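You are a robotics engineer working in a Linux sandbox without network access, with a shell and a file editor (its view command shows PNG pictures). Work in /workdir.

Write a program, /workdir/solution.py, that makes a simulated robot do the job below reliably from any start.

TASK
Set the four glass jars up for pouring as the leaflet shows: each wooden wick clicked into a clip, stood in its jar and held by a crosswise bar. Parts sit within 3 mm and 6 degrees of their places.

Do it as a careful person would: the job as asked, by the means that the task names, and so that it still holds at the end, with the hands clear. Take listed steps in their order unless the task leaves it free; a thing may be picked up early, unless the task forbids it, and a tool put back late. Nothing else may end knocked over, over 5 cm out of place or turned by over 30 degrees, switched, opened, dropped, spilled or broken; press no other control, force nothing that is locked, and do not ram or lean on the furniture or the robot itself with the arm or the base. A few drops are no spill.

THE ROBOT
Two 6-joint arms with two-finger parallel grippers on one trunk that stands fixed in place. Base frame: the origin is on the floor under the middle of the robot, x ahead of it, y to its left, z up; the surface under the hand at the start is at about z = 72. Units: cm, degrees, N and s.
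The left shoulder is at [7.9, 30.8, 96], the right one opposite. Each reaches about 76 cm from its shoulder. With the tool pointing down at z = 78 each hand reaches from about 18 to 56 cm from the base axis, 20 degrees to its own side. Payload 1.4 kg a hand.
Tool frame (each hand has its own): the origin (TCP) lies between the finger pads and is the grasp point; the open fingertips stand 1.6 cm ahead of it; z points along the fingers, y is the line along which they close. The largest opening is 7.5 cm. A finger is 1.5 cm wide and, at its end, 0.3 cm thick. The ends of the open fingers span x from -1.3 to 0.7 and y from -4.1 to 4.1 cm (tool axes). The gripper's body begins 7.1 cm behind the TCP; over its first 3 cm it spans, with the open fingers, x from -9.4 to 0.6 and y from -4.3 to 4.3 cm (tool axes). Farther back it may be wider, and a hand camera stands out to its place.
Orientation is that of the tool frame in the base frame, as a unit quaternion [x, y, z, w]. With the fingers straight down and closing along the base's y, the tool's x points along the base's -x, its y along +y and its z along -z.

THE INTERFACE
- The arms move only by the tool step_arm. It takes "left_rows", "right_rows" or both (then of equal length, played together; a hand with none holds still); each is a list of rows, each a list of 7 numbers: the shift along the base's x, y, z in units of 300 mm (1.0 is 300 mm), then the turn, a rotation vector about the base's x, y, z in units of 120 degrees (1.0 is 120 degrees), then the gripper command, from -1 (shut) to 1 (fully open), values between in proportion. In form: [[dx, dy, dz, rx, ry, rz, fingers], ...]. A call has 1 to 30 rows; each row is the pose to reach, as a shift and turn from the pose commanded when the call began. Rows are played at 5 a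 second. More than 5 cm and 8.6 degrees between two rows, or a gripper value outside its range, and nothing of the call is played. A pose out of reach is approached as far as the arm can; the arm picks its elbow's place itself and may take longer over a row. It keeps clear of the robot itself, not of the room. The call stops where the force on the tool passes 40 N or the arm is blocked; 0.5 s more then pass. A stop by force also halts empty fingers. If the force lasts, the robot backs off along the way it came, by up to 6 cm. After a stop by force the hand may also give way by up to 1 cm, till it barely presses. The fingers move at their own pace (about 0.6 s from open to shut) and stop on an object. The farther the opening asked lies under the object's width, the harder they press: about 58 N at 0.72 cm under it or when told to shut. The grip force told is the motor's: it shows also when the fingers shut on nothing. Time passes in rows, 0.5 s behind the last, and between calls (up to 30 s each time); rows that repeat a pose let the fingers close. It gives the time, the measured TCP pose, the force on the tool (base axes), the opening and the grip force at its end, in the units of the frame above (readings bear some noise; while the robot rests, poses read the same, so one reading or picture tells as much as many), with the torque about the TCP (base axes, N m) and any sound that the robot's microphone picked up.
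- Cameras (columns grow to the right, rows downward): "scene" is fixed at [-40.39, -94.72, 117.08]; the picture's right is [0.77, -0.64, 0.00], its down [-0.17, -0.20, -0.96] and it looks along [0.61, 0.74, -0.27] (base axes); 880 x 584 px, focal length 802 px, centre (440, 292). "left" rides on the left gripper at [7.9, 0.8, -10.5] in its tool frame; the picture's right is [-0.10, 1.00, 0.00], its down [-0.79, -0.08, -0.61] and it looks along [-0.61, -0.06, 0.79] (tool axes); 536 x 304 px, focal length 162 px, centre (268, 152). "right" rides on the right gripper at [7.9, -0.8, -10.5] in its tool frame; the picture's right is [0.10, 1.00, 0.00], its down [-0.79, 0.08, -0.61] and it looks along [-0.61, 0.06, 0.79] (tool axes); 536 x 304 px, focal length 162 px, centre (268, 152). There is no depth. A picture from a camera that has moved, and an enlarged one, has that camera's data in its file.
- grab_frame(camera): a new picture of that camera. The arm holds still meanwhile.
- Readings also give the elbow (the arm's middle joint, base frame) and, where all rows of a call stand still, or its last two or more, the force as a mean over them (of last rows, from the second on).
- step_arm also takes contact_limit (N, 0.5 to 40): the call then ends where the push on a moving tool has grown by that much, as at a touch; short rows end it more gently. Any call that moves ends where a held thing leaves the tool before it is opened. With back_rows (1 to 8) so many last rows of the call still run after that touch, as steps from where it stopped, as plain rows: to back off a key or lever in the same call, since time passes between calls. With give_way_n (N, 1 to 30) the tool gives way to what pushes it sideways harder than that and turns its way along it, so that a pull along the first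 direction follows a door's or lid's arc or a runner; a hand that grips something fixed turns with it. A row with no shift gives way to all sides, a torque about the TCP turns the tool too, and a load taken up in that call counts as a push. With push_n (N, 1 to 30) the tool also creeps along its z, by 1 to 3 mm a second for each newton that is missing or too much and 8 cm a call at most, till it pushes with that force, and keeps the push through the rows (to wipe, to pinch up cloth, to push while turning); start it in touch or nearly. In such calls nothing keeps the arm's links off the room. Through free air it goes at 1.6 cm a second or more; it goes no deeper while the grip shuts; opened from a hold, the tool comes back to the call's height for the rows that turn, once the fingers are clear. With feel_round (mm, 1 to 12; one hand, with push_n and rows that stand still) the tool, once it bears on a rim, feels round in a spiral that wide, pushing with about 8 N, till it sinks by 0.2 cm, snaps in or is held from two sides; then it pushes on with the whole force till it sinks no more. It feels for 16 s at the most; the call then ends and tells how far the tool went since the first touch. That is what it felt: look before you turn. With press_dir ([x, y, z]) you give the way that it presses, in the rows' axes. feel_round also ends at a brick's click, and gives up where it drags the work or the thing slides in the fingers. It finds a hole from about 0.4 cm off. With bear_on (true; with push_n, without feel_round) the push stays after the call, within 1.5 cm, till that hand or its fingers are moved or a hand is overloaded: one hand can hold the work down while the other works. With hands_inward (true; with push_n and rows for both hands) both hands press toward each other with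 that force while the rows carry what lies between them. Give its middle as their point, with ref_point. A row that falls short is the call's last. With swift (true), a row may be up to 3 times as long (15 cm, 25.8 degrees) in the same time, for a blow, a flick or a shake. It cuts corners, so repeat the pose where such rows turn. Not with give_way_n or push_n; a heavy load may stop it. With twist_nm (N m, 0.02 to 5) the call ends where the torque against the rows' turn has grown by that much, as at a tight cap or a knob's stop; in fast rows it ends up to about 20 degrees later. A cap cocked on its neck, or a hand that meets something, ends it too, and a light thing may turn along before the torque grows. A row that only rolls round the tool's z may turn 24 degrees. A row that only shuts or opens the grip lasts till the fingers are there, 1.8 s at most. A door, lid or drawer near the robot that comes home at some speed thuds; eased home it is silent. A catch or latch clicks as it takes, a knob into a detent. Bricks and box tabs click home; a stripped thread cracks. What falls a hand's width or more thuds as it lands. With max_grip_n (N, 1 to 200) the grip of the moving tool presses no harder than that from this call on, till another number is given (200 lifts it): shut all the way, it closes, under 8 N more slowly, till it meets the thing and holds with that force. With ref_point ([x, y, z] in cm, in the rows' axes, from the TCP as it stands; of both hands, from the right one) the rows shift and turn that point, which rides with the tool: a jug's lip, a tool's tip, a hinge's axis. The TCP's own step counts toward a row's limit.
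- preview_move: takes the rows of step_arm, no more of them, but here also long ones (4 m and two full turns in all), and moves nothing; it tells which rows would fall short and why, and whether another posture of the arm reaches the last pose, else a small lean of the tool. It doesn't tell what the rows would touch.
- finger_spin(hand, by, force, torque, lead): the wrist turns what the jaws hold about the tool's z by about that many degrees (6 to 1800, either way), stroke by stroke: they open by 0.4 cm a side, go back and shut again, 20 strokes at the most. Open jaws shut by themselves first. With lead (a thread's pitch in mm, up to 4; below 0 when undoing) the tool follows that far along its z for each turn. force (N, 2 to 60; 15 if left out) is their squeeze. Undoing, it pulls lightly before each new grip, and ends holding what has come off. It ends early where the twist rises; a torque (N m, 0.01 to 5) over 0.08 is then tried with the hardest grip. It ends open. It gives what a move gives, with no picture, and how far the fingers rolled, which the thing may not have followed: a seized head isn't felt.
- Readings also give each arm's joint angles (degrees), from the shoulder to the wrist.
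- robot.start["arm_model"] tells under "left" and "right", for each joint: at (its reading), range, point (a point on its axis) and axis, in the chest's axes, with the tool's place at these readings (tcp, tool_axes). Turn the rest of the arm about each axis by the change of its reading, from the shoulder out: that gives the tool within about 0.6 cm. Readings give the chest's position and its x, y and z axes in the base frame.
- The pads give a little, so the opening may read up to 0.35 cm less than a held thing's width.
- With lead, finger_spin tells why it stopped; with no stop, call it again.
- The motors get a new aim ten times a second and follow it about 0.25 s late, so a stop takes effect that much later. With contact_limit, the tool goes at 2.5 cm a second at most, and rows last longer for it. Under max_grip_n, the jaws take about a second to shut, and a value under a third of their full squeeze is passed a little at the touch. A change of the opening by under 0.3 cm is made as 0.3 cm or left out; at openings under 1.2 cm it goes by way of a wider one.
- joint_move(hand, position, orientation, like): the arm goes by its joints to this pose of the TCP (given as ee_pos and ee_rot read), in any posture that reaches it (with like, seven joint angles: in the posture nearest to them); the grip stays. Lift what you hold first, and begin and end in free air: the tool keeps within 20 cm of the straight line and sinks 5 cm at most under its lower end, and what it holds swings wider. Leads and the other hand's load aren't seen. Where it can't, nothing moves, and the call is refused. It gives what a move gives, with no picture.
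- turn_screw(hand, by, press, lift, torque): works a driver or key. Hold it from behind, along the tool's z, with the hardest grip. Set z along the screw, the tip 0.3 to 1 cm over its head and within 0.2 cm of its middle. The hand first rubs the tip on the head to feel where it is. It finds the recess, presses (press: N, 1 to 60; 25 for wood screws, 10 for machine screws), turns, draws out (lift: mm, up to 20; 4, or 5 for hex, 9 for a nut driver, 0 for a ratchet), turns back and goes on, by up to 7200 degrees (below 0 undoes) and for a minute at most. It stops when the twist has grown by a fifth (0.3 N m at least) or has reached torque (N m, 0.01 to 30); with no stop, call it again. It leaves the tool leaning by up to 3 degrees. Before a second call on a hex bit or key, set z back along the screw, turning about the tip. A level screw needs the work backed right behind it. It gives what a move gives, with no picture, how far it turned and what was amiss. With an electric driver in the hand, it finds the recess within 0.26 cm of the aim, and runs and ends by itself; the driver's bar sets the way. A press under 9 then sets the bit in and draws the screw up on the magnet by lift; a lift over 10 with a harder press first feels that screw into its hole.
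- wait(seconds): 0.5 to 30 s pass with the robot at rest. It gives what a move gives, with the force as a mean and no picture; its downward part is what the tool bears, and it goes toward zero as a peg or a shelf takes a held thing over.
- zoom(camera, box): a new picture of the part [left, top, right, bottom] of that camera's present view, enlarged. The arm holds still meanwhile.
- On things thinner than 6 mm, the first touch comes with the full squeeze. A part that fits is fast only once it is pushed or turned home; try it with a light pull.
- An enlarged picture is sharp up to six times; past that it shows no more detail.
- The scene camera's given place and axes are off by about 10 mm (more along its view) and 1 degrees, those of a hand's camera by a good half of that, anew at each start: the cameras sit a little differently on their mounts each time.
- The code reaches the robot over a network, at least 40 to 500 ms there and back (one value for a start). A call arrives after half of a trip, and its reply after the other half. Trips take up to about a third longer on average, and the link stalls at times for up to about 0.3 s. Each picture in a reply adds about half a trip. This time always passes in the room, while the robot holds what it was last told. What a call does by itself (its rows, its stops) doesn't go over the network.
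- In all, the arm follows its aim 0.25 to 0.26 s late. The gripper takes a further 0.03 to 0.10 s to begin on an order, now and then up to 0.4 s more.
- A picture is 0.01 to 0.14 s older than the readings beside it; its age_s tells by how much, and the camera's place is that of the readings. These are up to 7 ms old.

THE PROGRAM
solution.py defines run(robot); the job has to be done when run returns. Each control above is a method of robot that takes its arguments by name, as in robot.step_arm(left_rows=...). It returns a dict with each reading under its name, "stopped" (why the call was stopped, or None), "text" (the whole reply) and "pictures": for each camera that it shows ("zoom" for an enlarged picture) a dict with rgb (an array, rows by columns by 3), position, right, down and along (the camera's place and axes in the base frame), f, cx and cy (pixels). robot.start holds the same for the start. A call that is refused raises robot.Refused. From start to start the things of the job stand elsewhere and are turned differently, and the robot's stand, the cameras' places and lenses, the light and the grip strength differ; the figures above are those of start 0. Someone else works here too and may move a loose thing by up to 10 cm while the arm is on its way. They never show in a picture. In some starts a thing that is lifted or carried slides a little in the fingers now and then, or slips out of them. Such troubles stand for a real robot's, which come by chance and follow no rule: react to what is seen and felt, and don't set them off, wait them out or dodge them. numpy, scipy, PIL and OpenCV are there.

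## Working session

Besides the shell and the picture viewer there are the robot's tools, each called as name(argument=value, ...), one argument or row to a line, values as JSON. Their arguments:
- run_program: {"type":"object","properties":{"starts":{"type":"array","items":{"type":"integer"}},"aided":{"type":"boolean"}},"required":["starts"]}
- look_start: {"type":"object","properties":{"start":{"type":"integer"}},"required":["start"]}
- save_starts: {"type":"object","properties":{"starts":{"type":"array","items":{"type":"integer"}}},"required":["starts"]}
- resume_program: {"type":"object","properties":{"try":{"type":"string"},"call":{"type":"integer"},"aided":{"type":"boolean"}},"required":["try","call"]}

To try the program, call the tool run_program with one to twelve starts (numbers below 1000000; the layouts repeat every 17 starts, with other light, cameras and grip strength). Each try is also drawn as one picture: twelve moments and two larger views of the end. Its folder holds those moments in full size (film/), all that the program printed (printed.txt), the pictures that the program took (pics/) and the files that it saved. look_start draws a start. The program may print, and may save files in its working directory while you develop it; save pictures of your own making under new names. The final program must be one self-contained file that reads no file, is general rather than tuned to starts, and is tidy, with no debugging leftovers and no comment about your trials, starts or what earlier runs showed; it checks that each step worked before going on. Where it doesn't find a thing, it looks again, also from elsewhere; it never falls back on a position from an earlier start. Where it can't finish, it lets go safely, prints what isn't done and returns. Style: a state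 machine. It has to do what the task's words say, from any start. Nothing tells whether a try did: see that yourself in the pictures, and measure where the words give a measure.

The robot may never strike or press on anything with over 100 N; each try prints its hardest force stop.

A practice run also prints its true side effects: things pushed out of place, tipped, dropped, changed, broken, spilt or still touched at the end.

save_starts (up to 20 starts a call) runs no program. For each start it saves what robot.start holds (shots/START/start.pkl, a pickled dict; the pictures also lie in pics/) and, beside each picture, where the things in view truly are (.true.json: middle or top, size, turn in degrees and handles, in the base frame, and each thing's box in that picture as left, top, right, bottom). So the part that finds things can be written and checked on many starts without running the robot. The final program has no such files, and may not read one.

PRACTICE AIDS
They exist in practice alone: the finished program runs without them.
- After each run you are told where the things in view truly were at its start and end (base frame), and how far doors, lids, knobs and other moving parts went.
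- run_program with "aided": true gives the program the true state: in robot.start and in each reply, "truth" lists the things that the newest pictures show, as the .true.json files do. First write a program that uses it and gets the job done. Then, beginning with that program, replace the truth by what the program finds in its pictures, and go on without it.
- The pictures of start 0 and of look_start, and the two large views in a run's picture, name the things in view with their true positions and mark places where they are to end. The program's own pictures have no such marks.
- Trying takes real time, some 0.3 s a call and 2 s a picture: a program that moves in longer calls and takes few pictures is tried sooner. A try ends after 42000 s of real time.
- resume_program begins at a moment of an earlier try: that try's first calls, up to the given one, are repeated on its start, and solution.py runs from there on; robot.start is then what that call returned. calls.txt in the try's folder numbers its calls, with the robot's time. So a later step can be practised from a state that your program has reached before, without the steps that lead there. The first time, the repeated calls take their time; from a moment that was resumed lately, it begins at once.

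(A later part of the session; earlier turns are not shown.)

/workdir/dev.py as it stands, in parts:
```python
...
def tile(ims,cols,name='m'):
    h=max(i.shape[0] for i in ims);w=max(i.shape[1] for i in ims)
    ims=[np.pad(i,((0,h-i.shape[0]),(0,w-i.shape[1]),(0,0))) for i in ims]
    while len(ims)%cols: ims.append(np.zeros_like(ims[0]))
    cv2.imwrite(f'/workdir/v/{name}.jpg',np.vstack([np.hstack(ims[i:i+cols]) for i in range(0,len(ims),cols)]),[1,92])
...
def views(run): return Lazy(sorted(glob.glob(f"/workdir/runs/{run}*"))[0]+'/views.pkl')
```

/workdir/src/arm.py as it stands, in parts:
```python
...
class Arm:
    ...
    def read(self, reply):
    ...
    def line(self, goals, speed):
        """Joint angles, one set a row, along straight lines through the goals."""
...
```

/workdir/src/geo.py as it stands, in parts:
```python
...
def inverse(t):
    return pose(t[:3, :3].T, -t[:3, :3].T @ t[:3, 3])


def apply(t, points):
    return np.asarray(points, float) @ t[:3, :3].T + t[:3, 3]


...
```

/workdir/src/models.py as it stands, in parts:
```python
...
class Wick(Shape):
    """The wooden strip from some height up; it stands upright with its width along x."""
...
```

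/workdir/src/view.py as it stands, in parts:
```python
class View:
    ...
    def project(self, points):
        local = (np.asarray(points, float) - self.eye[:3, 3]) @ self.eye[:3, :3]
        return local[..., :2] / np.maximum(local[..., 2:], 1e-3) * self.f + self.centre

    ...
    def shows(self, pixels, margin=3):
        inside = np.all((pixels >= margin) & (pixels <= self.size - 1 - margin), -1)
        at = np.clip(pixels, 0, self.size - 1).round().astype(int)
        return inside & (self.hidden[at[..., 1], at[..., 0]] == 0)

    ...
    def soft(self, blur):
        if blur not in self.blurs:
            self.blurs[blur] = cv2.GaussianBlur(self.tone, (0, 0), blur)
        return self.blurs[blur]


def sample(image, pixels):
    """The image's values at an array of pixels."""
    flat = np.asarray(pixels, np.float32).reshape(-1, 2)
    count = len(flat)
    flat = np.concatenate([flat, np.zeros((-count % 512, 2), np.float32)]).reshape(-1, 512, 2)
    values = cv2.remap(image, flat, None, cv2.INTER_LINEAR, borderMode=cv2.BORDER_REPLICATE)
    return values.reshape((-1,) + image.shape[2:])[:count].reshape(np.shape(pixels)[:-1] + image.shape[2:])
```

```bash
cd /workdir && grep -E "==|TROUBLE|chosen|clip on|pressed|scan " runs/028_start43/dbg.txt | awk -F'[][ ]' '$2>=124' | cut -c1-130 | head -150
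```

```text
[124 c238] pressed 28  [ 1.5 -1.2 18.9] [  0.28   4.77   1.17 -14.51  -0.1    0.11]
[125 c242] TROUBLE a clip is not where it was
[125 c242] == recover 295.4
[126 c247] == resume 303.0
[126 c247] == search 303.0
[136 c259] scan clipped wick 0.64 [ 40.78  -8.93  72.61   6.4  -18.01 -31.63]
[136 c259] scan clipped wick 0.57 [53.93 -9.88 73.24 -0.2   0.95 91.53]
[137 c259] scan wick 0.64 [ 51.26 -17.74  72.39  -2.08  -1.23  98.95]
[138 c259] scan bar 0.79 [35.11 -6.41 72.8   0.04 -0.01  1.75]
[138 c259] scan bar 0.78 [ 35.45 -17.25  72.8    0.01   0.     1.77]
[139 c259] scan clip 0.76 [43.46 -6.16 72.8   0.17  0.01  2.06]
[139 c259] scan clip 0.72 [ 40.7   -8.97  72.8    0.1   -0.01 148.63]
[139 c259] scan clip 0.68 [ 38.05 -29.02  72.     0.02  -0.04 169.84]
[139 c259] scan clip 0.64 [ 43.77 -17.    72.8    0.08  -0.     1.92]
[140 c259] == resume 311.1
[140 c259] == choose 311.1
[140 c259] chosen 0 left clipped wick 1.67 [ 40.78  -8.93  72.61   6.4  -18.01 -31.63] lean 20.0
[140 c259] == fetch 311.1
[142 c263] TROUBLE a clipped wick is not where it was
[142 c263] == recover 346.4
[142 c266] == resume 352.4
[142 c266] == search 352.4
[150 c276] scan wick 0.71 [35.88 -7.38 72.4   1.38 -0.03  2.15]
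[150 c276] scan wick 0.64 [ 30.34 -20.72  70.76  -0.12   0.92  90.39]
[150 c276] scan wick 0.59 [ 30.34 -19.    72.8   -0.04   0.76  90.88]
[150 c276] scan wick 0.56 [ 30.11 -10.22  72.8   -0.01   0.42  91.23]
[151 c276] scan bar 0.85 [35.24 -6.23 72.64  0.39 -1.35  1.32]
[151 c276] scan bar 0.74 [ 31.83 -12.71  72.68  -2.35  -0.61   7.21]
[151 c276] scan bar 0.74 [ 35.47 -17.07  72.8   -0.06   0.     1.36]
[152 c276] scan clip 0.75 [ 40.73  -8.84  72.8    0.02  -0.03 148.74]
[152 c276] scan clip 0.7 [ 38.03 -28.92  72.    -0.05  -0.01 169.65]
[152 c276] scan clip 0.69 [43.49 -6.06 72.8   0.05  0.    1.67]
[152 c276] scan clip 0.64 [ 43.78 -16.85  72.8   -0.     0.01   2.35]
[153 c276] == resume 360.2
[153 c276] == choose 360.2
[153 c276] chosen 0 left wick 3.23 [35.88 -7.38 72.4   1.38 -0.03  2.15] lean 20.0
[153 c276] == fetch 360.2
[155 c280] TROUBLE a wick is not where it was
[155 c280] == recover 384.1
[155 c283] == resume 389.3
[155 c283] == search 389.3
[161 c291] scan bar 0.82 [35.19 -6.19 72.74  3.35  0.4   1.38]
[161 c291] scan bar 0.77 [ 31.91 -12.73  72.55  -1.59  -1.35   7.58]
[161 c291] scan bar 0.77 [ 35.48 -17.09  72.8   -0.05   0.01   1.38]
[161 c291] scan bar 0.74 [ 29.47 -26.87  72.    -0.08   0.09  97.48]
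[162 c291] scan clip 0.77 [43.49 -6.09 72.8   0.01 -0.    1.44]
[162 c291] scan clip 0.71 [ 40.74  -8.87  72.8    0.02  -0.02 148.73]
[162 c291] scan clip 0.69 [ 38.04 -28.92  72.    -0.07   0.   169.55]
[162 c291] scan clip 0.65 [ 43.79 -16.88  72.8   -0.01   0.01   2.59]
[163 c291] == resume 397.1
[163 c291] == choose 397.1
[163 c291] chosen 0 left wick 3.39 [ 30.11 -10.22  72.8   -0.01   0.42  91.23] lean 20.0
[163 c291] == fetch 397.1
[165 c295] TROUBLE a wick is not where it was
[165 c295] == recover 414.1
[165 c298] == resume 419.2
[165 c298] == search 419.2
[171 c306] scan wick 0.72 [24.55  4.81 72.   -0.01 -0.07 91.04]
[171 c306] scan wick 0.7 [24.77 -4.13 72.   -0.01 -0.33 90.99]
[171 c306] scan wick 0.63 [23.75  7.65 72.41 -2.2   0.05  0.06]
[171 c306] scan wick 0.62 [32.32 -7.51 72.41  0.81  0.    1.51]
[172 c306] scan bar 0.86 [35.14 -6.29 72.8  -0.01  0.03  1.37]
[172 c306] scan bar 0.78 [ 35.42 -17.1   72.8   -0.03  -0.01   1.33]
[172 c306] scan bar 0.73 [ 31.92 -12.72  72.48  -0.42  -4.38   7.72]
[172 c306] scan bar 0.7 [ 29.42 -26.88  72.    -0.12   0.    97.52]
[173 c306] scan clip 0.75 [43.46 -6.09 72.8   0.02 -0.03  1.82]
[173 c306] scan clip 0.73 [ 40.69  -8.87  72.8   -0.06   0.01 148.61]
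[174 c306] == resume 428.8
[174 c306] == choose 428.8
[174 c306] chosen 0 left wick 3.23 [24.77 -4.13 72.   -0.01 -0.33 90.99] lean 20.0
[174 c306] == fetch 428.8
[176 c310] == resume 455.8
[176 c310] == search 455.8
[182 c318] scan bar 0.79 [ 32.   -12.84  72.28   1.67  -4.8    7.99]
[182 c318] scan bar 0.79 [35.12 -6.41 72.8  -0.04  0.01  1.84]
[182 c318] scan bar 0.73 [ 35.42 -17.16  72.8   -0.01  -0.01   1.74]
[182 c318] scan bar 0.63 [ 24.35  -5.41  73.85   0.93 -57.18 -89.13]
[184 c318] == resume 466.6
[184 c318] == choose 466.6
[184 c318] chosen 0 left wick 3.16 [26.04 -1.09 72.02 -0.14 -2.02 91.28] lean 20.0
[184 c318] == fetch 466.6
[186 c322] TROUBLE a wick is not where it was
[186 c322] == recover 486.1
[186 c325] == resume 491.2
[186 c325] == search 491.2
[192 c333] scan bar 0.77 [ 35.42 -17.17  72.8   -0.05  -0.01   1.33]
[192 c333] scan bar 0.76 [35.12 -6.41 72.8  -0.02  0.    1.59]
[192 c333] scan bar 0.74 [ 31.97 -12.86  72.39  -1.35  -4.97   7.42]
[192 c333] scan bar 0.57 [30.42 -7.1  74.22 -2.04 -4.84 91.08]
[193 c333] scan clip 0.71 [43.48 -6.2  72.8  -0.   -0.01  1.62]
[194 c333] == resume 500.6
[194 c333] == choose 500.6
[194 c333] chosen 0 left wick 3.25 [32.32 -7.51 72.41  0.81  0.    1.51] lean 20.0
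[194 c333] == fetch 500.6
[196 c337] TROUBLE a wick is not where it was
[196 c337] == recover 517.3
[196 c340] == resume 522.5
[196 c340] == search 522.5
[202 c348] scan wick 0.74 [23.28  9.9  72.39 -0.01 -1.3  90.7 ]
[202 c348] scan wick 0.74 [23.26 12.17 70.99 -0.49 -1.37 90.37]
[202 c348] scan wick 0.73 [30.55 -3.52 72.8   0.1   0.02  1.36]
[202 c348] scan wick 0.68 [23.35  8.12 70.98 -0.24 -1.34 90.6 ]
[203 c348] scan bar 0.8 [35.12 -6.4  72.8  -0.    0.01  1.73]
[203 c348] scan bar 0.78 [ 35.43 -17.17  72.8   -0.05   0.     1.44]
[203 c348] scan bar 0.73 [ 31.95 -12.85  72.42  -1.21  -5.02   7.54]
[203 c348] scan bar 0.59 [30.48 -7.24 74.14  0.38 -4.42 91.69]
[204 c348] scan clip 0.75 [43.47 -6.18 72.8   0.08 -0.01  1.67]
[204 c348] scan clip 0.7 [ 40.69  -8.95  72.8    0.01  -0.   148.75]
[204 c348] scan clip 0.7 [ 43.75 -16.96  72.8   -0.03  -0.01   1.08]
[205 c348] == resume 530.7
[205 c348] == choose 530.7
[205 c348] chosen 0 left wick 5.78 [23.35  8.12 70.98 -0.24 -1.34 90.6 ] lean 20.0
[205 c348] == fetch 530.7
[207 c352] TROUBLE a wick is not where it was
[207 c352] == recover 556.9
[207 c355] == resume 562.4
[207 c355] == search 562.4
[213 c362] scan bar 0.66 [ 31.95 -12.77  72.47   0.27  -6.32   8.07]
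[215 c362] == resume 568.0
[215 c362] == choose 568.0
[215 c362] chosen 0 right wick 5.95 [30.55 -3.52 72.8   0.1   0.02  1.36] lean 12.0
[215 c362] == fetch 568.0
[220 c374] == deliver 595.4
[222 c376] clip on wick 0.25 [ 0.03  0.09 -0.27  1.69  0.06 -0.12]
[223 c377] TROUBLE the wick is not seen in the hand
[223 c377] == recover 595.4
[224 c382] == resume 603.6
[224 c382] == search 603.6
[230 c389] scan wick 0.7 [40.36 16.57 72.41 -0.09  0.01 39.7 ]
[230 c389] scan wick 0.64 [ 43.18  -2.94  72.    -0.17   0.01 176.67]
[230 c389] scan wick 0.58 [ 32.36  -3.49  72.4   -3.5    0.13 179.37]
[230 c389] scan wick 0.57 [38.99 15.5  72.41  0.06 -0.1  40.18]
[231 c389] scan bar 0.8 [35.13 -6.42 72.8   0.01  0.01  1.61]
[231 c389] scan bar 0.78 [ 31.99 -12.85  72.39  -0.93  -5.96   7.88]
[231 c389] scan bar 0.76 [ 35.43 -17.17  72.8   -0.06   0.     1.4 ]
[232 c389] scan clip 0.76 [ 40.7   -8.97  72.8    0.01  -0.03 148.94]
[232 c389] scan clip 0.7 [43.48 -6.2  72.8   0.03 -0.02  1.16]
[232 c389] scan clip 0.67 [ 43.76 -16.95  72.8   -0.02  -0.01   1.68]
[233 c389] == resume 605.6
[233 c389] == choose 605.6
[233 c389] chosen 1 left wick 2.73 [ 43.18  -2.94  72.    -0.17   0.01 176.67] lean 20.0
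[233 c389] == fetch 605.6
[235 c393] TROUBLE a wick is not where it was
[235 c393] == recover 628.5
[235 c396] == resume 633.5
[235 c396] == search 633.5
[241 c404] scan bar 0.76 [ 35.47 -17.13  72.8   -0.11   0.03   1.35]
[241 c404] scan bar 0.75 [35.18 -6.39 72.8  -0.04  0.04  1.47]
[242 c404] scan clip 0.73 [ 40.74  -8.96  72.8    0.05  -0.04 148.68]
[242 c404] scan clip 0.7 [43.51 -6.19 72.8   0.07  0.    1.96]
```

```bash
cd /workdir && grep -n -E "==|TROUBLE|chosen|clip on|pressed|relaying|find clip" runs/028_start43/dbg.txt | grep -B3 -A30 -m1 "clip [0-9.]* \[.*lean" | cut -c1-170; grep -E "chosen" runs/028_start43/dbg.txt | tail -50 | cut -c1-120
```

```text
1062:[292 c480] == search 792.5
1102:[301 c488] == resume 800.9
1103:[301 c488] == choose 800.9
1104:[301 c488] chosen 1 right clip 4.12 [43.48 -6.1  72.8  -0.01 -0.01  1.53] lean 20.0
1105:[301 c488] == fetch 800.9
1110:[303 c491] find clip 0.83 172 [ 0.01 -0.08 -0.01  0.16 -0.05  0.06] at [43.48 -6.17 72.79  0.15 -0.06  1.59]
1113:[304 c493] find clip 0.84 173 [ 0.03  0.03 -0.07  0.23  0.   -0.1 ] at [43.51 -6.14 72.72  0.38 -0.05  1.49]
1116:[305 c495] find clip 0.83 171 [ 0.02 -0.01 -0.04  0.11 -0.08 -0.25] at [43.53 -6.15 72.68  0.49 -0.13  1.25]
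1120:[305 c497] == deliver 827.1
1123:[306 c498] relaying 2.46
1124:[306 c498] == set_down 827.1
1138:[312 c510] find clip 0.83 173 [-0.03  0.14 -0.09  0.7  -0.72  0.14] at [ 38.93 -22.38  72.8    0.27   0.1    2.44]
1139:[312 c510] == choose 841.8
1140:[312 c510] chosen 1 left clip 4.22 [ 40.7   -8.87  72.8   -0.05   0.01 148.24] lean 20.0
1141:[312 c510] == fetch 841.8
1148:[314 c514] find clip 0.66 201 [ 0.01 -0.11  0.    0.03 -0.18  0.3 ] at [ 40.71  -8.98  72.8   -0.02  -0.17 148.54]
1151:[315 c516] find clip 0.66 201 [ 0.24  0.19  0.   -0.04 -0.05  0.38] at [ 40.95  -8.79  72.81  -0.06  -0.21 148.91]
1154:[316 c518] find clip 0.6 200 [-0.06 -0.04  0.   -0.03 -0.   -0.02] at [ 40.89  -8.84  72.81  -0.09  -0.22 148.89]
1159:[317 c521] find clip 0.58 199 [ 0.01 -0.06  0.   -0.06 -0.01 -0.05] at [ 40.9   -8.9   72.81  -0.15  -0.23 148.84]
1163:[317 c523] == deliver 866.9
1166:[318 c524] relaying 1.88
1167:[318 c524] == set_down 866.9
1181:[324 c536] find clip 0.68 199 [-0.05  0.05  0.17 -0.25 -0.6  -0.1 ] at [ 43.34  -7.26  73.13  -0.21  -0.39 150.97]
1182:[324 c536] == choose 880.3
1183:[324 c536] chosen 1 right clip 4.16 [ 43.34  -7.26  73.13  -0.21  -0.39 150.97] lean 20.0
1184:[324 c536] == fetch 880.3
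1191:[326 c540] find clip 0.73 198 [-0.03 -0.08 -0.33  0.33  0.22  0.2 ] at [ 43.3   -7.34  72.8    0.12  -0.16 151.17]
1194:[327 c542] find clip 0.68 196 [-0.03  0.01 -0.    0.04 -0.02 -0.01] at [ 43.27  -7.32  72.8    0.16  -0.18 151.16]
1197:[328 c544] find clip 0.67 199 [ 0.02 -0.01  0.   -0.04 -0.14 -0.05] at [ 43.3   -7.33  72.8    0.12  -0.32 151.12]
1201:[329 c546] find clip 0.69 200 [-0.02  0.02  0.   -0.02 -0.01  0.1 ] at [ 43.28  -7.32  72.8    0.1   -0.33 151.21]
1205:[329 c548] == deliver 901.8
1208:[330 c549] relaying 1.41
1209:[330 c549] == set_down 901.8
1223:[336 c561] find clip 0.72 196 [ 0.12  0.02 -0.08  1.03 -0.09  0.11] at [  40.43  -10.74   72.8     0.13   -0.12 -147.73]
[184 c318] chosen 0 left wick 3.16 [26.04 -1.09 72.02 -0.14 -2.02 91.28] lean 20.0
[194 c333] chosen 0 left wick 3.25 [32.32 -7.51 72.41  0.81  0.    1.51] lean 20.0
[205 c348] chosen 0 left wick 5.78 [23.35  8.12 70.98 -0.24 -1.34 90.6 ] lean 20.0
[215 c362] chosen 0 right wick 5.95 [30.55 -3.52 72.8   0.1   0.02  1.36] lean 12.0
[233 c389] chosen 1 left wick 2.73 [ 43.18  -2.94  72.    -0.17   0.01 176.67] lean 20.0
[243 c404] chosen 1 left wick 2.8 [ 32.36  -3.49  72.4   -3.5    0.13 179.37] lean 20.0
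[269 c443] chosen 1 left wick 3.93 [  34.8    -7.45   72.8     0.18   -0.   -178.46] lean 20.0
[280 c458] chosen 1 left wick 3.48 [ 30.9  -12.02  70.94  -1.     0.61   1.65] lean 20.0
[290 c473] chosen 1 left wick 4.21 [ 30.46 -20.44  70.96   0.68  -3.39  91.49] lean 28.0
[301 c488] chosen 1 right clip 4.12 [43.48 -6.1  72.8  -0.01 -0.01  1.53] lean 20.0
[312 c510] chosen 1 left clip 4.22 [ 40.7   -8.87  72.8   -0.05   0.01 148.24] lean 20.0
[324 c536] chosen 1 right clip 4.16 [ 43.34  -7.26  73.13  -0.21  -0.39 150.97] lean 20.0
[336 c561] chosen 1 right clip 4.3 [  40.43  -10.74   72.8     0.13   -0.12 -147.73] lean 20.0
[347 c583] chosen 1 right clip 4.28 [  40.49  -10.37   72.81   -0.07   -0.16 -147.86] lean 20.0
[358 c605] chosen 1 right clip 4.29 [  40.77  -10.45   72.81   -0.08   -0.22 -148.52] lean 20.0
[369 c627] chosen 1 right clip 4.28 [  40.41  -10.31   72.81   -0.1    -0.2  -148.19] lean 20.0
[379 c647] chosen 2 right clip 3.96 [  40.4   -10.56   72.91   -0.48   -0.61 -148.05] lean 20.0
[389 c667] chosen 2 right clip 3.97 [  40.43  -10.7    72.81   -0.1    -0.17 -148.41] lean 20.0
[399 c687] chosen 2 right clip 3.96 [  40.55  -10.41   72.89   -0.45   -0.64 -147.26] lean 20.0
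[410 c710] chosen 2 right clip 3.97 [  40.26  -10.65   72.81   -0.11   -0.2  -148.19] lean 20.0
[420 c730] chosen 2 right clip 3.97 [  40.4   -10.64   72.81   -0.14   -0.19 -148.44] lean 20.0
[430 c750] chosen 2 right clip 3.97 [  40.49  -10.64   72.81   -0.07   -0.18 -148.39] lean 20.0
[440 c770] chosen 2 right clip 3.96 [  40.28  -10.44   72.81   -0.08   -0.2  -148.24] lean 20.0
[450 c790] chosen 2 right clip 3.96 [  40.51  -10.49   72.9    -0.49   -0.66 -148.12] lean 20.0
[460 c810] chosen 2 right clip 3.96 [  40.24  -10.42   72.81   -0.1    -0.21 -148.12] lean 20.0
[470 c830] chosen 2 right clip 3.96 [  40.46  -10.51   72.81   -0.1    -0.2  -148.4 ] lean 20.0
[480 c850] chosen 2 right clip 3.96 [  40.3   -10.49   72.81   -0.08   -0.19 -148.23] lean 20.0
[490 c870] chosen 2 right clip 3.96 [  40.52  -10.49   72.81   -0.08   -0.16 -148.55] lean 20.0
[501 c892] chosen 2 right clip 3.96 [  40.54  -10.32   72.92   -0.29   -0.44 -147.67] lean 20.0
[511 c912] chosen 2 right clip 3.96 [  40.45  -10.45   72.81   -0.11   -0.18 -148.06] lean 20.0
[521 c932] chosen 2 right clip 3.96 [  40.4   -10.49   72.81   -0.07   -0.21 -148.08] lean 20.0
[532 c955] chosen 2 right clip 3.96 [  41.03  -10.33   72.81   -0.12   -0.15 -148.3 ] lean 20.0
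[543 c977] chosen 2 right clip 3.97 [  40.36  -10.67   72.8     0.1    -0.22 -147.65] lean 20.0
[553 c997] chosen 3 right clip 3.64 [  40.49  -10.41   72.91   -0.39   -0.51 -148.14] lean 20.0
[564 c1020] chosen 3 right clip 3.64 [  40.33  -10.46   72.89   -0.45   -0.69 -147.62] lean 20.0
[574 c1040] chosen 3 right clip 3.64 [  40.36  -10.4    72.81   -0.09   -0.2  -147.93] lean 20.0
[584 c1060] chosen 3 right clip 3.64 [  40.33  -10.49   72.81   -0.07   -0.2  -147.87] lean 20.0
[595 c1082] chosen 3 right clip 3.64 [  40.31  -10.48   72.81   -0.09   -0.2  -148.17] lean 20.0
[605 c1102] chosen 3 right clip 3.63 [  40.49  -10.29   72.9    -0.39   -0.53 -148.  ] lean 20.0
[616 c1125] chosen 3 right clip 3.64 [  40.32  -10.57   72.81   -0.1    -0.22 -148.43] lean 20.0
[626 c1145] chosen 3 right clip 3.64 [  40.58  -10.55   72.88   -0.41   -0.56 -148.53] lean 20.0
[637 c1167] chosen 3 right clip 3.64 [  40.45  -10.56   72.81   -0.07   -0.19 -148.33] lean 20.0
[648 c1189] chosen 3 right clip 3.64 [  40.47  -10.5    72.81   -0.11   -0.2  -148.39] lean 20.0
[658 c1209] chosen 3 right clip 3.63 [  40.35  -10.24   72.92   -0.44   -0.46 -148.1 ] lean 20.0
[668 c1229] chosen 3 right clip 3.64 [  40.42  -10.5    72.81   -0.1    -0.2  -147.85] lean 20.0
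[678 c1249] chosen 3 right clip 3.65 [  40.53  -10.7    72.81   -0.12   -0.16 -148.53] lean 20.0
[688 c1269] chosen 3 right clip 3.64 [  40.56  -10.4    72.81   -0.08   -0.2  -148.36] lean 20.0
[699 c1291] chosen 3 right clip 3.64 [  40.6   -10.54   72.81   -0.06   -0.21 -148.42] lean 20.0
[709 c1311] chosen 3 right clip 3.64 [  40.55  -10.42   72.81   -0.1    -0.18 -148.17] lean 20.0
[719 c1331] chosen 3 right clip 3.64 [  40.34  -10.58   72.81   -0.11   -0.17 -148.48] lean 20.0
```

```bash
cd /workdir && grep -E "==|TROUBLE|chosen|clip on|pressed|slit gr|load wick" runs/028_start40/dbg.txt | awk -F'[][ ]' '$2>=199' | cut -c1-150 | head -70
```

```text
[199 c361] == resume 421.1
[199 c361] == choose 421.1
[199 c361] chosen 1 right wick 6.84 [ 54.48 -11.24  72.8    0.     0.     2.77] lean 20.0
[199 c361] == pull 421.1
[204 c371] == deliver 451.2
[205 c372] load wick 0.63 110 [ 0.09 -0.03 -0.98 -0.09 -0.28  0.24] in hand [ 0.28 -0.04  1.08  0.02  0.04 -0.26] width 0.03
[206 c373] clip on wick 0.25 [ 0.07  0.02 -0.24  1.13 -0.24  1.  ]
[207 c374] load wick 0.58 110 [ 0.09  0.01  0.02 -0.01 -0.3   0.03] in hand [ 0.19 -0.03  1.09  0.03 -0.26 -0.29] width 0.03
[207 c374] == click 451.2
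[210 c378] load wick 0.56 107 [ 0.01  0.1   0.02  0.43  0.22 -0.19] in hand [ 0.1   0.02  1.1  -0.31 -0.48  0.02] width 0.03
[216 c391] slit grounded [ 0.43 -0.    0.2 ] seen None
[222 c405] slit grounded [-0.48 -0.05  0.2 ] seen None
[228 c418] slit grounded [0.44 0.01 0.2 ] seen None
[233 c427] slit grounded [0.06 0.03 0.2 ] seen None
[233 c433] pressed 28  [-4.2 -1.1 28. ] [ 0.05  1.1   0.54 -0.78 -0.12  0.09]
[238 c444] slit grounded [0.04 0.03 0.2 ] seen None
[238 c450] pressed 28  [-4.7 -2.6 28.6] [ 0.02  1.28  0.23 -0.5  -0.21  0.05]
[238 c453] TROUBLE the wick did not click
[238 c453] == recover 539.4
[239 c456] load wick 0.69 104 [ 0.03 -0.02  0.5  -0.16 -0.25 -0.02] in hand [-0.18  0.01  1.02 -0.03 -0.51 -0.06] width 0.03
[239 c456] == resume 543.1
[239 c456] == deliver 543.1
[240 c457] load wick 0.66 104 [-0.    0.   -0.    0.02  0.03  0.04] in hand [-0.18  0.02  1.02 -0.08 -0.51 -0.08] width 0.03
[241 c458] clip on wick 0.19 [-0.1  -0.17  0.22  0.45  0.9   0.2 ]
[242 c459] load wick 0.66 104 [-0.   -0.   -0.   -0.01 -0.01 -0.01] in hand [-0.18  0.02  1.02 -0.06 -0.5  -0.08] width 0.03
[242 c459] == click 543.1
[245 c463] load wick 0.71 104 [ 0.01 -0.01 -0.   -0.07 -0.02  0.16] in hand [-0.18  0.01  1.03 -0.06 -0.51 -0.25] width 0.03
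[251 c475] slit grounded [-0.69 -0.02  0.19] seen None
[257 c487] slit grounded [-0.63 -0.04  0.19] seen None
[262 c496] slit grounded [ 0.04 -0.03  0.2 ] seen None
[262 c499] pressed 16 snap [-4.7 -2.3 18.5] [ 0.04  0.42  0.12 -0.32 -0.21 -0.05]
[262 c503] == deliver 590.8
[264 c505] clip on clipped wick 0.68 [-0.05 -0.01  0.07  0.12  0.93  0.92]
[265 c506] == set_down 590.8
[271 c518] == choose 606.6
[271 c518] chosen 1 left clipped wick 1.11 [34.13  5.02 72.36 -0.    0.53 63.55] lean 12.0
[271 c518] == fetch 606.6
[275 c529] == deliver 628.7
[277 c531] clip on clipped wick 0.63 [ 0.01  0.01  0.03 -0.22 -0.18  0.18]
[278 c532] == install 628.7
[286 c552] == inspect 657.8
[288 c555] == choose 659.8
[288 c555] chosen 2 right wick 7.55 [ 54.74 -16.64  72.8    0.     0.     2.77] lean 20.0
[288 c555] == pull 659.8
[294 c568] == deliver 677.8
[295 c569] load wick 0.55 130 [ 0.03 -0.07 -1.99 -0.23 -0.04  0.43] in hand [ 0.75 -0.06  2.21  0.08 -0.23 -0.48] width 0.0
[296 c570] clip on wick 0.25 [ 0.33 -0.01  0.27  1.02 -0.05  0.7 ]
[297 c571] load wick 0.62 129 [-0.    0.   -0.    0.    0.06  0.08] in hand [ 0.76 -0.06  2.21  0.04 -0.18 -0.55] width 0.0
[297 c571] == click 677.8
[300 c575] load wick 0.47 130 [-0.01 -0.05 -0.01 -0.22 -0.   -0.3 ] in hand [ 0.8  -0.08  2.2   0.27 -0.01 -0.31] width 0.0
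[306 c588] slit grounded [-0.64  0.11  0.19] seen None
[312 c600] slit grounded [-0.55  0.11  0.2 ] seen None
[318 c611] slit grounded [-0.13  0.01  0.2 ] seen None
[323 c621] slit grounded [-0.47  0.08  0.2 ] seen None
[328 c633] slit grounded [-0.25 -0.02  0.2 ] seen None
[339 c656] slit grounded [-0.13 -0.01  0.2 ] seen None
[339 c662] pressed 28  [-1.4 -2.2 27.9] [ 0.06  0.96  0.58 -0.11 -0.11  0.03]
[339 c664] TROUBLE the wick did not click
[339 c664] == recover 775.5
[340 c667] load wick 0.57 122 [ 0.03  0.14 -0.48  0.45  0.08  0.22] in hand [ 1.19 -0.11  1.17 -0.11 -0.33 -0.41] width 0.0
[340 c667] == resume 779.1
[340 c667] == deliver 779.1
[341 c668] load wick 0.47 122 [ 0.05  0.08  0.01  0.15 -0.12 -0.  ] in hand [ 1.1  -0.11  1.19 -0.1  -0.52 -0.41] width 0.0
[342 c669] clip on wick 0.27 [ 0.05  0.02 -0.   -0.04 -0.12  0.27]
[343 c670] load wick 0.52 120 [ 0.04  0.06  0.01  0.11 -0.11 -0.01] in hand [ 1.03 -0.11  1.21 -0.07 -0.68 -0.42] width 0.0
[343 c670] == click 779.1
[346 c674] load wick 0.58 120 [ 0.05  0.02  0.   -0.06 -0.26 -0.12] in hand [ 0.99 -0.13  1.22  0.21 -0.77 -0.38] width 0.0
[351 c683] slit grounded [-0.21  0.04  0.2 ] seen None
[356 c693] slit grounded [-0.39  0.19  0.2 ] seen None
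[361 c705] slit grounded [-0.31  0.06  0.2 ] seen None
```

```bash
cd /workdir && cat > tip_test.py <<'E'
import sys,glob
from dev import *
def tip(view,place):
    side=np.sign(apply(inverse(place),view.eye[:3,3])[0])
    zs=np.arange(3.0,-3.0,-0.03)
    ys=np.array([-0.3,-0.07,0,0.07,0.3])
    grid=np.stack(np.broadcast_arrays(side*Wick.HALF,ys,zs[:,None]),-1)
    px=view.project(apply(place,grid)); tones=sample(view.soft(0.8),px)
    warm=tones[...,0]-tones[...,2]
    ridge=np.clip((warm[:,1:4].max(1)-warm[:,[0,4]].max(1))/0.2,0,1)
    ridge=np.where(view.shows(px).all(1),ridge,0.5)
    k=np.cumsum(ridge-0.5).argmax()
    return zs[k],ridge[max(k-20,0):k+1].mean(),ridge[k+1:k+21].mean(),view.project(apply(place,(side*Wick.HALF,0,zs[k])))
ims=[]
for d in sorted(glob.glob('runs/02[348]_*')):
    L=open(d+'/dbg.txt').read().split('\n'); V=views(d[5:]); c=0
    for i,l in enumerate(L):
        if ' load wick ' not in l or not any('find clip' in x for x in L[i-2:i]): continue
        n=int(l.split()[0][1:]); v,name,it=V[n]; place=it[0][1]
        z,a,b,u=tip(v,place); c+=1
        if c>4: break
        print(d[5:],n,l.split()[4],'z %.2f above %.2f below %.2f'%(z,a,b))
        im=cv2.resize(cv2.getRectSubPix(v.rgb[:,:,::-1].copy(),(70,70),tuple(map(float,u))),None,fx=2,fy=2,interpolation=cv2.INTER_CUBIC)
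        cv2.line(im,(40,70),(58,70),(0,255,0)); cv2.putText(im,'%s %d %.2f'%(d[14:],n,z),(2,12),0,.4,(0,255,255)); ims.append(im)
tile(ims,11)
E
python tip_test.py
```

```text
023_start0 98 0.81 z -0.12 above 0.97 below 0.19
023_start0 148 0.8 z -0.06 above 0.97 below 0.19
023_start0 195 0.8 z -0.60 above 0.81 below 0.12
023_start0 235 0.81 z -0.06 above 0.97 below 0.03
023_start1 100 0.78 z -0.06 above 0.99 below 0.03
023_start1 145 0.67 z 0.00 above 0.99 below 0.03
023_start1 191 0.82 z -0.06 above 0.99 below 0.03
023_start1 226 0.69 z 3.00 above 0.00 below 0.00
023_start10 101 0.67 z -0.15 above 0.97 below 0.04
023_start10 154 0.62 z -1.26 above 0.76 below 0.17
023_start10 213 0.59 z -0.60 above 0.90 below 0.08
023_start10 259 0.68 z -0.51 above 0.85 below 0.16
023_start7 104 0.64 z 0.21 above 0.97 below 0.41
023_start7 157 0.72 z -0.33 above 0.94 below 0.31
023_start7 199 0.76 z -0.99 above 0.92 below 0.17
023_start7 241 0.68 z 1.44 above 0.99 below 0.09
024_start36 100 0.75 z -0.12 above 0.99 below 0.44
024_start36 154 0.75 z -0.06 above 0.98 below 0.03
024_start36 189 0.71 z -0.09 above 0.99 below 0.05
024_start36 230 0.66 z 2.67 above 0.65 below 0.49
024_start37 100 0.71 z -0.06 above 0.98 below 0.04
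024_start37 113 0.78 z -0.06 above 0.97 below 0.04
024_start37 311 0.63 z -0.30 above 0.97 below 0.02
024_start37 323 0.76 z -0.33 above 0.97 below 0.01
024_start38 215 0.76 z -0.03 above 0.97 below 0.09
024_start38 263 0.77 z -0.06 above 0.99 below 0.02
024_start38 310 0.69 z 0.45 above 0.61 below 0.35
024_start39 100 0.84 z -0.09 above 0.99 below 0.39
024_start39 134 0.7 z -0.09 above 0.98 below 0.00
024_start39 167 0.77 z -0.09 above 0.98 below 0.02
024_start39 181 0.67 z 1.29 above 0.98 below 0.27
024_start40 99 0.81 z -0.09 above 0.98 below 0.06
024_start40 134 0.63 z 0.30 above 0.98 below 0.20
024_start40 176 0.54 z -0.12 above 0.97 below 0.03
024_start40 229 0.67 z -0.03 above 0.97 below 0.04
024_start42 100 0.8 z -0.06 above 0.98 below 0.20
024_start42 143 0.76 z -0.06 above 0.99 below 0.04
024_start42 187 0.81 z 0.24 above 0.93 below 0.08
024_start42 224 0.8 z -0.06 above 0.96 below 0.07
024_start43 201 0.62 z -0.09 above 0.98 below 0.02
024_start43 234 0.74 z -0.03 above 0.98 below 0.02
024_start43 289 0.72 z -0.09 above 0.99 below 0.04
024_start45 100 0.7 z 3.00 above 0.00 below 0.00
024_start45 148 0.66 z -0.09 above 0.97 below 0.02
024_start45 195 0.68 z -0.09 above 0.98 below 0.04
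024_start45 222 0.73 z -0.66 above 0.54 below 0.19
028_start37 103 0.64 z -0.09 above 0.97 below 0.30
028_start37 149 0.73 z -0.06 above 0.97 below 0.04
028_start37 196 0.64 z -0.27 above 0.99 below 0.06
028_start37 238 0.74 z -0.51 above 0.73 below 0.15
028_start38 101 0.75 z -0.03 above 0.97 below 0.06
028_start38 150 0.74 z -0.06 above 0.98 below 0.01
028_start38 193 0.76 z 2.97 above 0.54 below 0.34
028_start38 234 0.79 z -0.06 above 0.99 below 0.13
028_start40 98 0.82 z -0.06 above 1.00 below 0.04
028_start40 137 0.47 z 1.11 above 0.97 below 0.08
028_start40 210 0.56 z 0.60 above 0.98 below 0.02
028_start40 245 0.71 z -0.12 above 0.98 below 0.04
028_start43 101 0.47 z 0.93 above 0.97 below 0.03
028_start43 256 0.21 z 3.00 above 0.00 below 0.01
```

View /workdir/v/m.jpg

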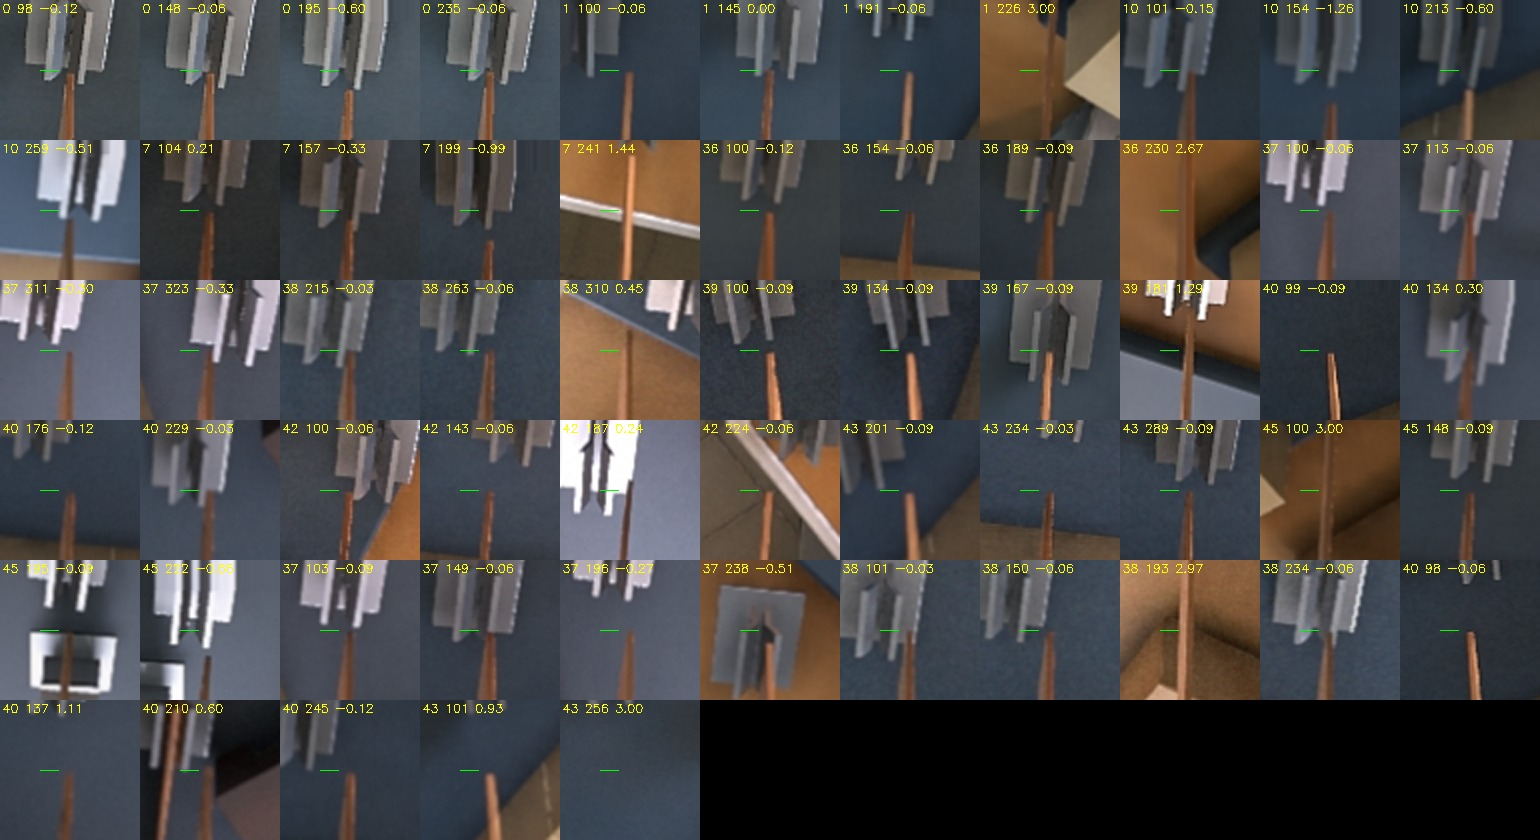

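```bash
cd /workdir && cat > tip_test.py <<'E'
import sys,glob
from dev import *
def tip(view,place):
    side=np.sign(apply(inverse(place),view.eye[:3,3])[0])
    zs=np.arange(4.0,-2.6,-0.03)
    grid=np.stack(np.broadcast_arrays(side*Wick.HALF,np.array([-0.3,0.3,-0.07,0,0.07]),zs[:,None]),-1)
    px=view.project(apply(place,grid)); tones=sample(view.soft(0.8),px)
    warm=tones[...,0]-tones[...,2]
    behind,middle=warm[:,:2].max(1),warm[:,2:].max(1)
    wood=np.median(middle[:60])
    votes=np.where(view.shows(px).all(1)&(behind<wood-0.25),np.sign(middle-(behind+wood)/2+0.08),0)
    k=np.cumsum(votes).argmax()
    return zs[k],votes[max(k-15,0):k+1].mean(),votes[k+1:k+16].mean(),view.project(apply(place,(side*Wick.HALF,0,zs[k]))),wood
ims=[]; good=[]; void=0
for d in sorted(glob.glob('runs/02[348]_*')):
    L=open(d+'/dbg.txt').read().split('\n'); V=views(d[5:]); c=0
    for i,l in enumerate(L):
        if ' load wick ' not in l: continue
        n=int(l.split()[0][1:]); v,name,it=V[n]; place=it[0][1]
        z,a,b,u,w=tip(v,place); c+=1
        if c>14: break
        if a<0.8 or b>-0.8: void+=1; continue
        if abs(z)<0.2: good.append(z); continue
        print(d[5:],n,l.split()[4],'z %.2f above %.2f below %.2f wood %.2f'%(z,a,b,w))
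        im=cv2.resize(cv2.getRectSubPix(v.rgb[:,:,::-1].copy(),(70,70),tuple(map(float,u))),None,fx=2,fy=2,interpolation=cv2.INTER_CUBIC)
        cv2.line(im,(40,70),(58,70),(0,255,0)); cv2.putText(im,'%s %d %.2f'%(d[14:],n,z),(2,12),0,.4,(0,255,255)); ims.append(im)
print(void,len(good),np.mean(good),np.std(good))
tile(ims,11)
E
python tip_test.py
```

```text
023_start0 93 0.82 z -0.98 above 1.00 below -1.00 wood 0.75
023_start0 95 0.82 z -0.95 above 1.00 below -1.00 wood 0.73
023_start0 143 0.81 z -0.62 above 1.00 below -1.00 wood 0.77
023_start0 145 0.82 z -0.50 above 1.00 below -1.00 wood 0.72
023_start7 104 0.64 z 0.31 above 1.00 below -1.00 wood 0.75
023_start7 115 0.68 z 0.31 above 1.00 below -1.00 wood 0.73
023_start7 116 0.67 z 0.31 above 1.00 below -1.00 wood 0.74
024_start36 95 0.72 z -1.49 above 1.00 below -1.00 wood 0.76
024_start36 97 0.77 z -1.58 above 1.00 below -1.00 wood 0.77
024_start36 225 0.7 z -1.19 above 0.88 below -1.00 wood 0.77
024_start37 317 0.64 z -0.23 above 1.00 below -1.00 wood 0.54
024_start37 318 0.64 z -0.23 above 1.00 below -1.00 wood 0.55
024_start37 320 0.65 z -0.26 above 1.00 below -1.00 wood 0.54
024_start37 323 0.76 z -0.23 above 1.00 below -1.00 wood 0.62
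024_start39 227 0.75 z -0.62 above 1.00 below -0.80 wood 0.73
024_start40 96 0.79 z -0.41 above 1.00 below -1.00 wood 0.71
024_start40 134 0.63 z 0.37 above 1.00 below -1.00 wood 0.52
024_start42 187 0.81 z 0.31 above 1.00 below -1.00 wood 0.42
024_start42 249 0.8 z 0.37 above 1.00 below -1.00 wood 0.89
024_start43 284 0.76 z -1.07 above 1.00 below -0.87 wood 0.68
024_start43 286 0.72 z -1.19 above 1.00 below -0.93 wood 0.68
028_start40 93 0.83 z -1.04 above 1.00 below -1.00 wood 0.73
028_start40 95 0.82 z -1.16 above 1.00 below -1.00 wood 0.75
028_start40 137 0.47 z 1.21 above 1.00 below -1.00 wood 0.48
028_start40 173 0.33 z -1.91 above 1.00 below -1.00 wood 0.55
028_start40 210 0.56 z 0.58 above 1.00 below -1.00 wood 0.48
028_start43 101 0.47 z 1.03 above 1.00 below -1.00 wood 0.61
108 66 -0.00772727272724665 0.06156532511242266
```

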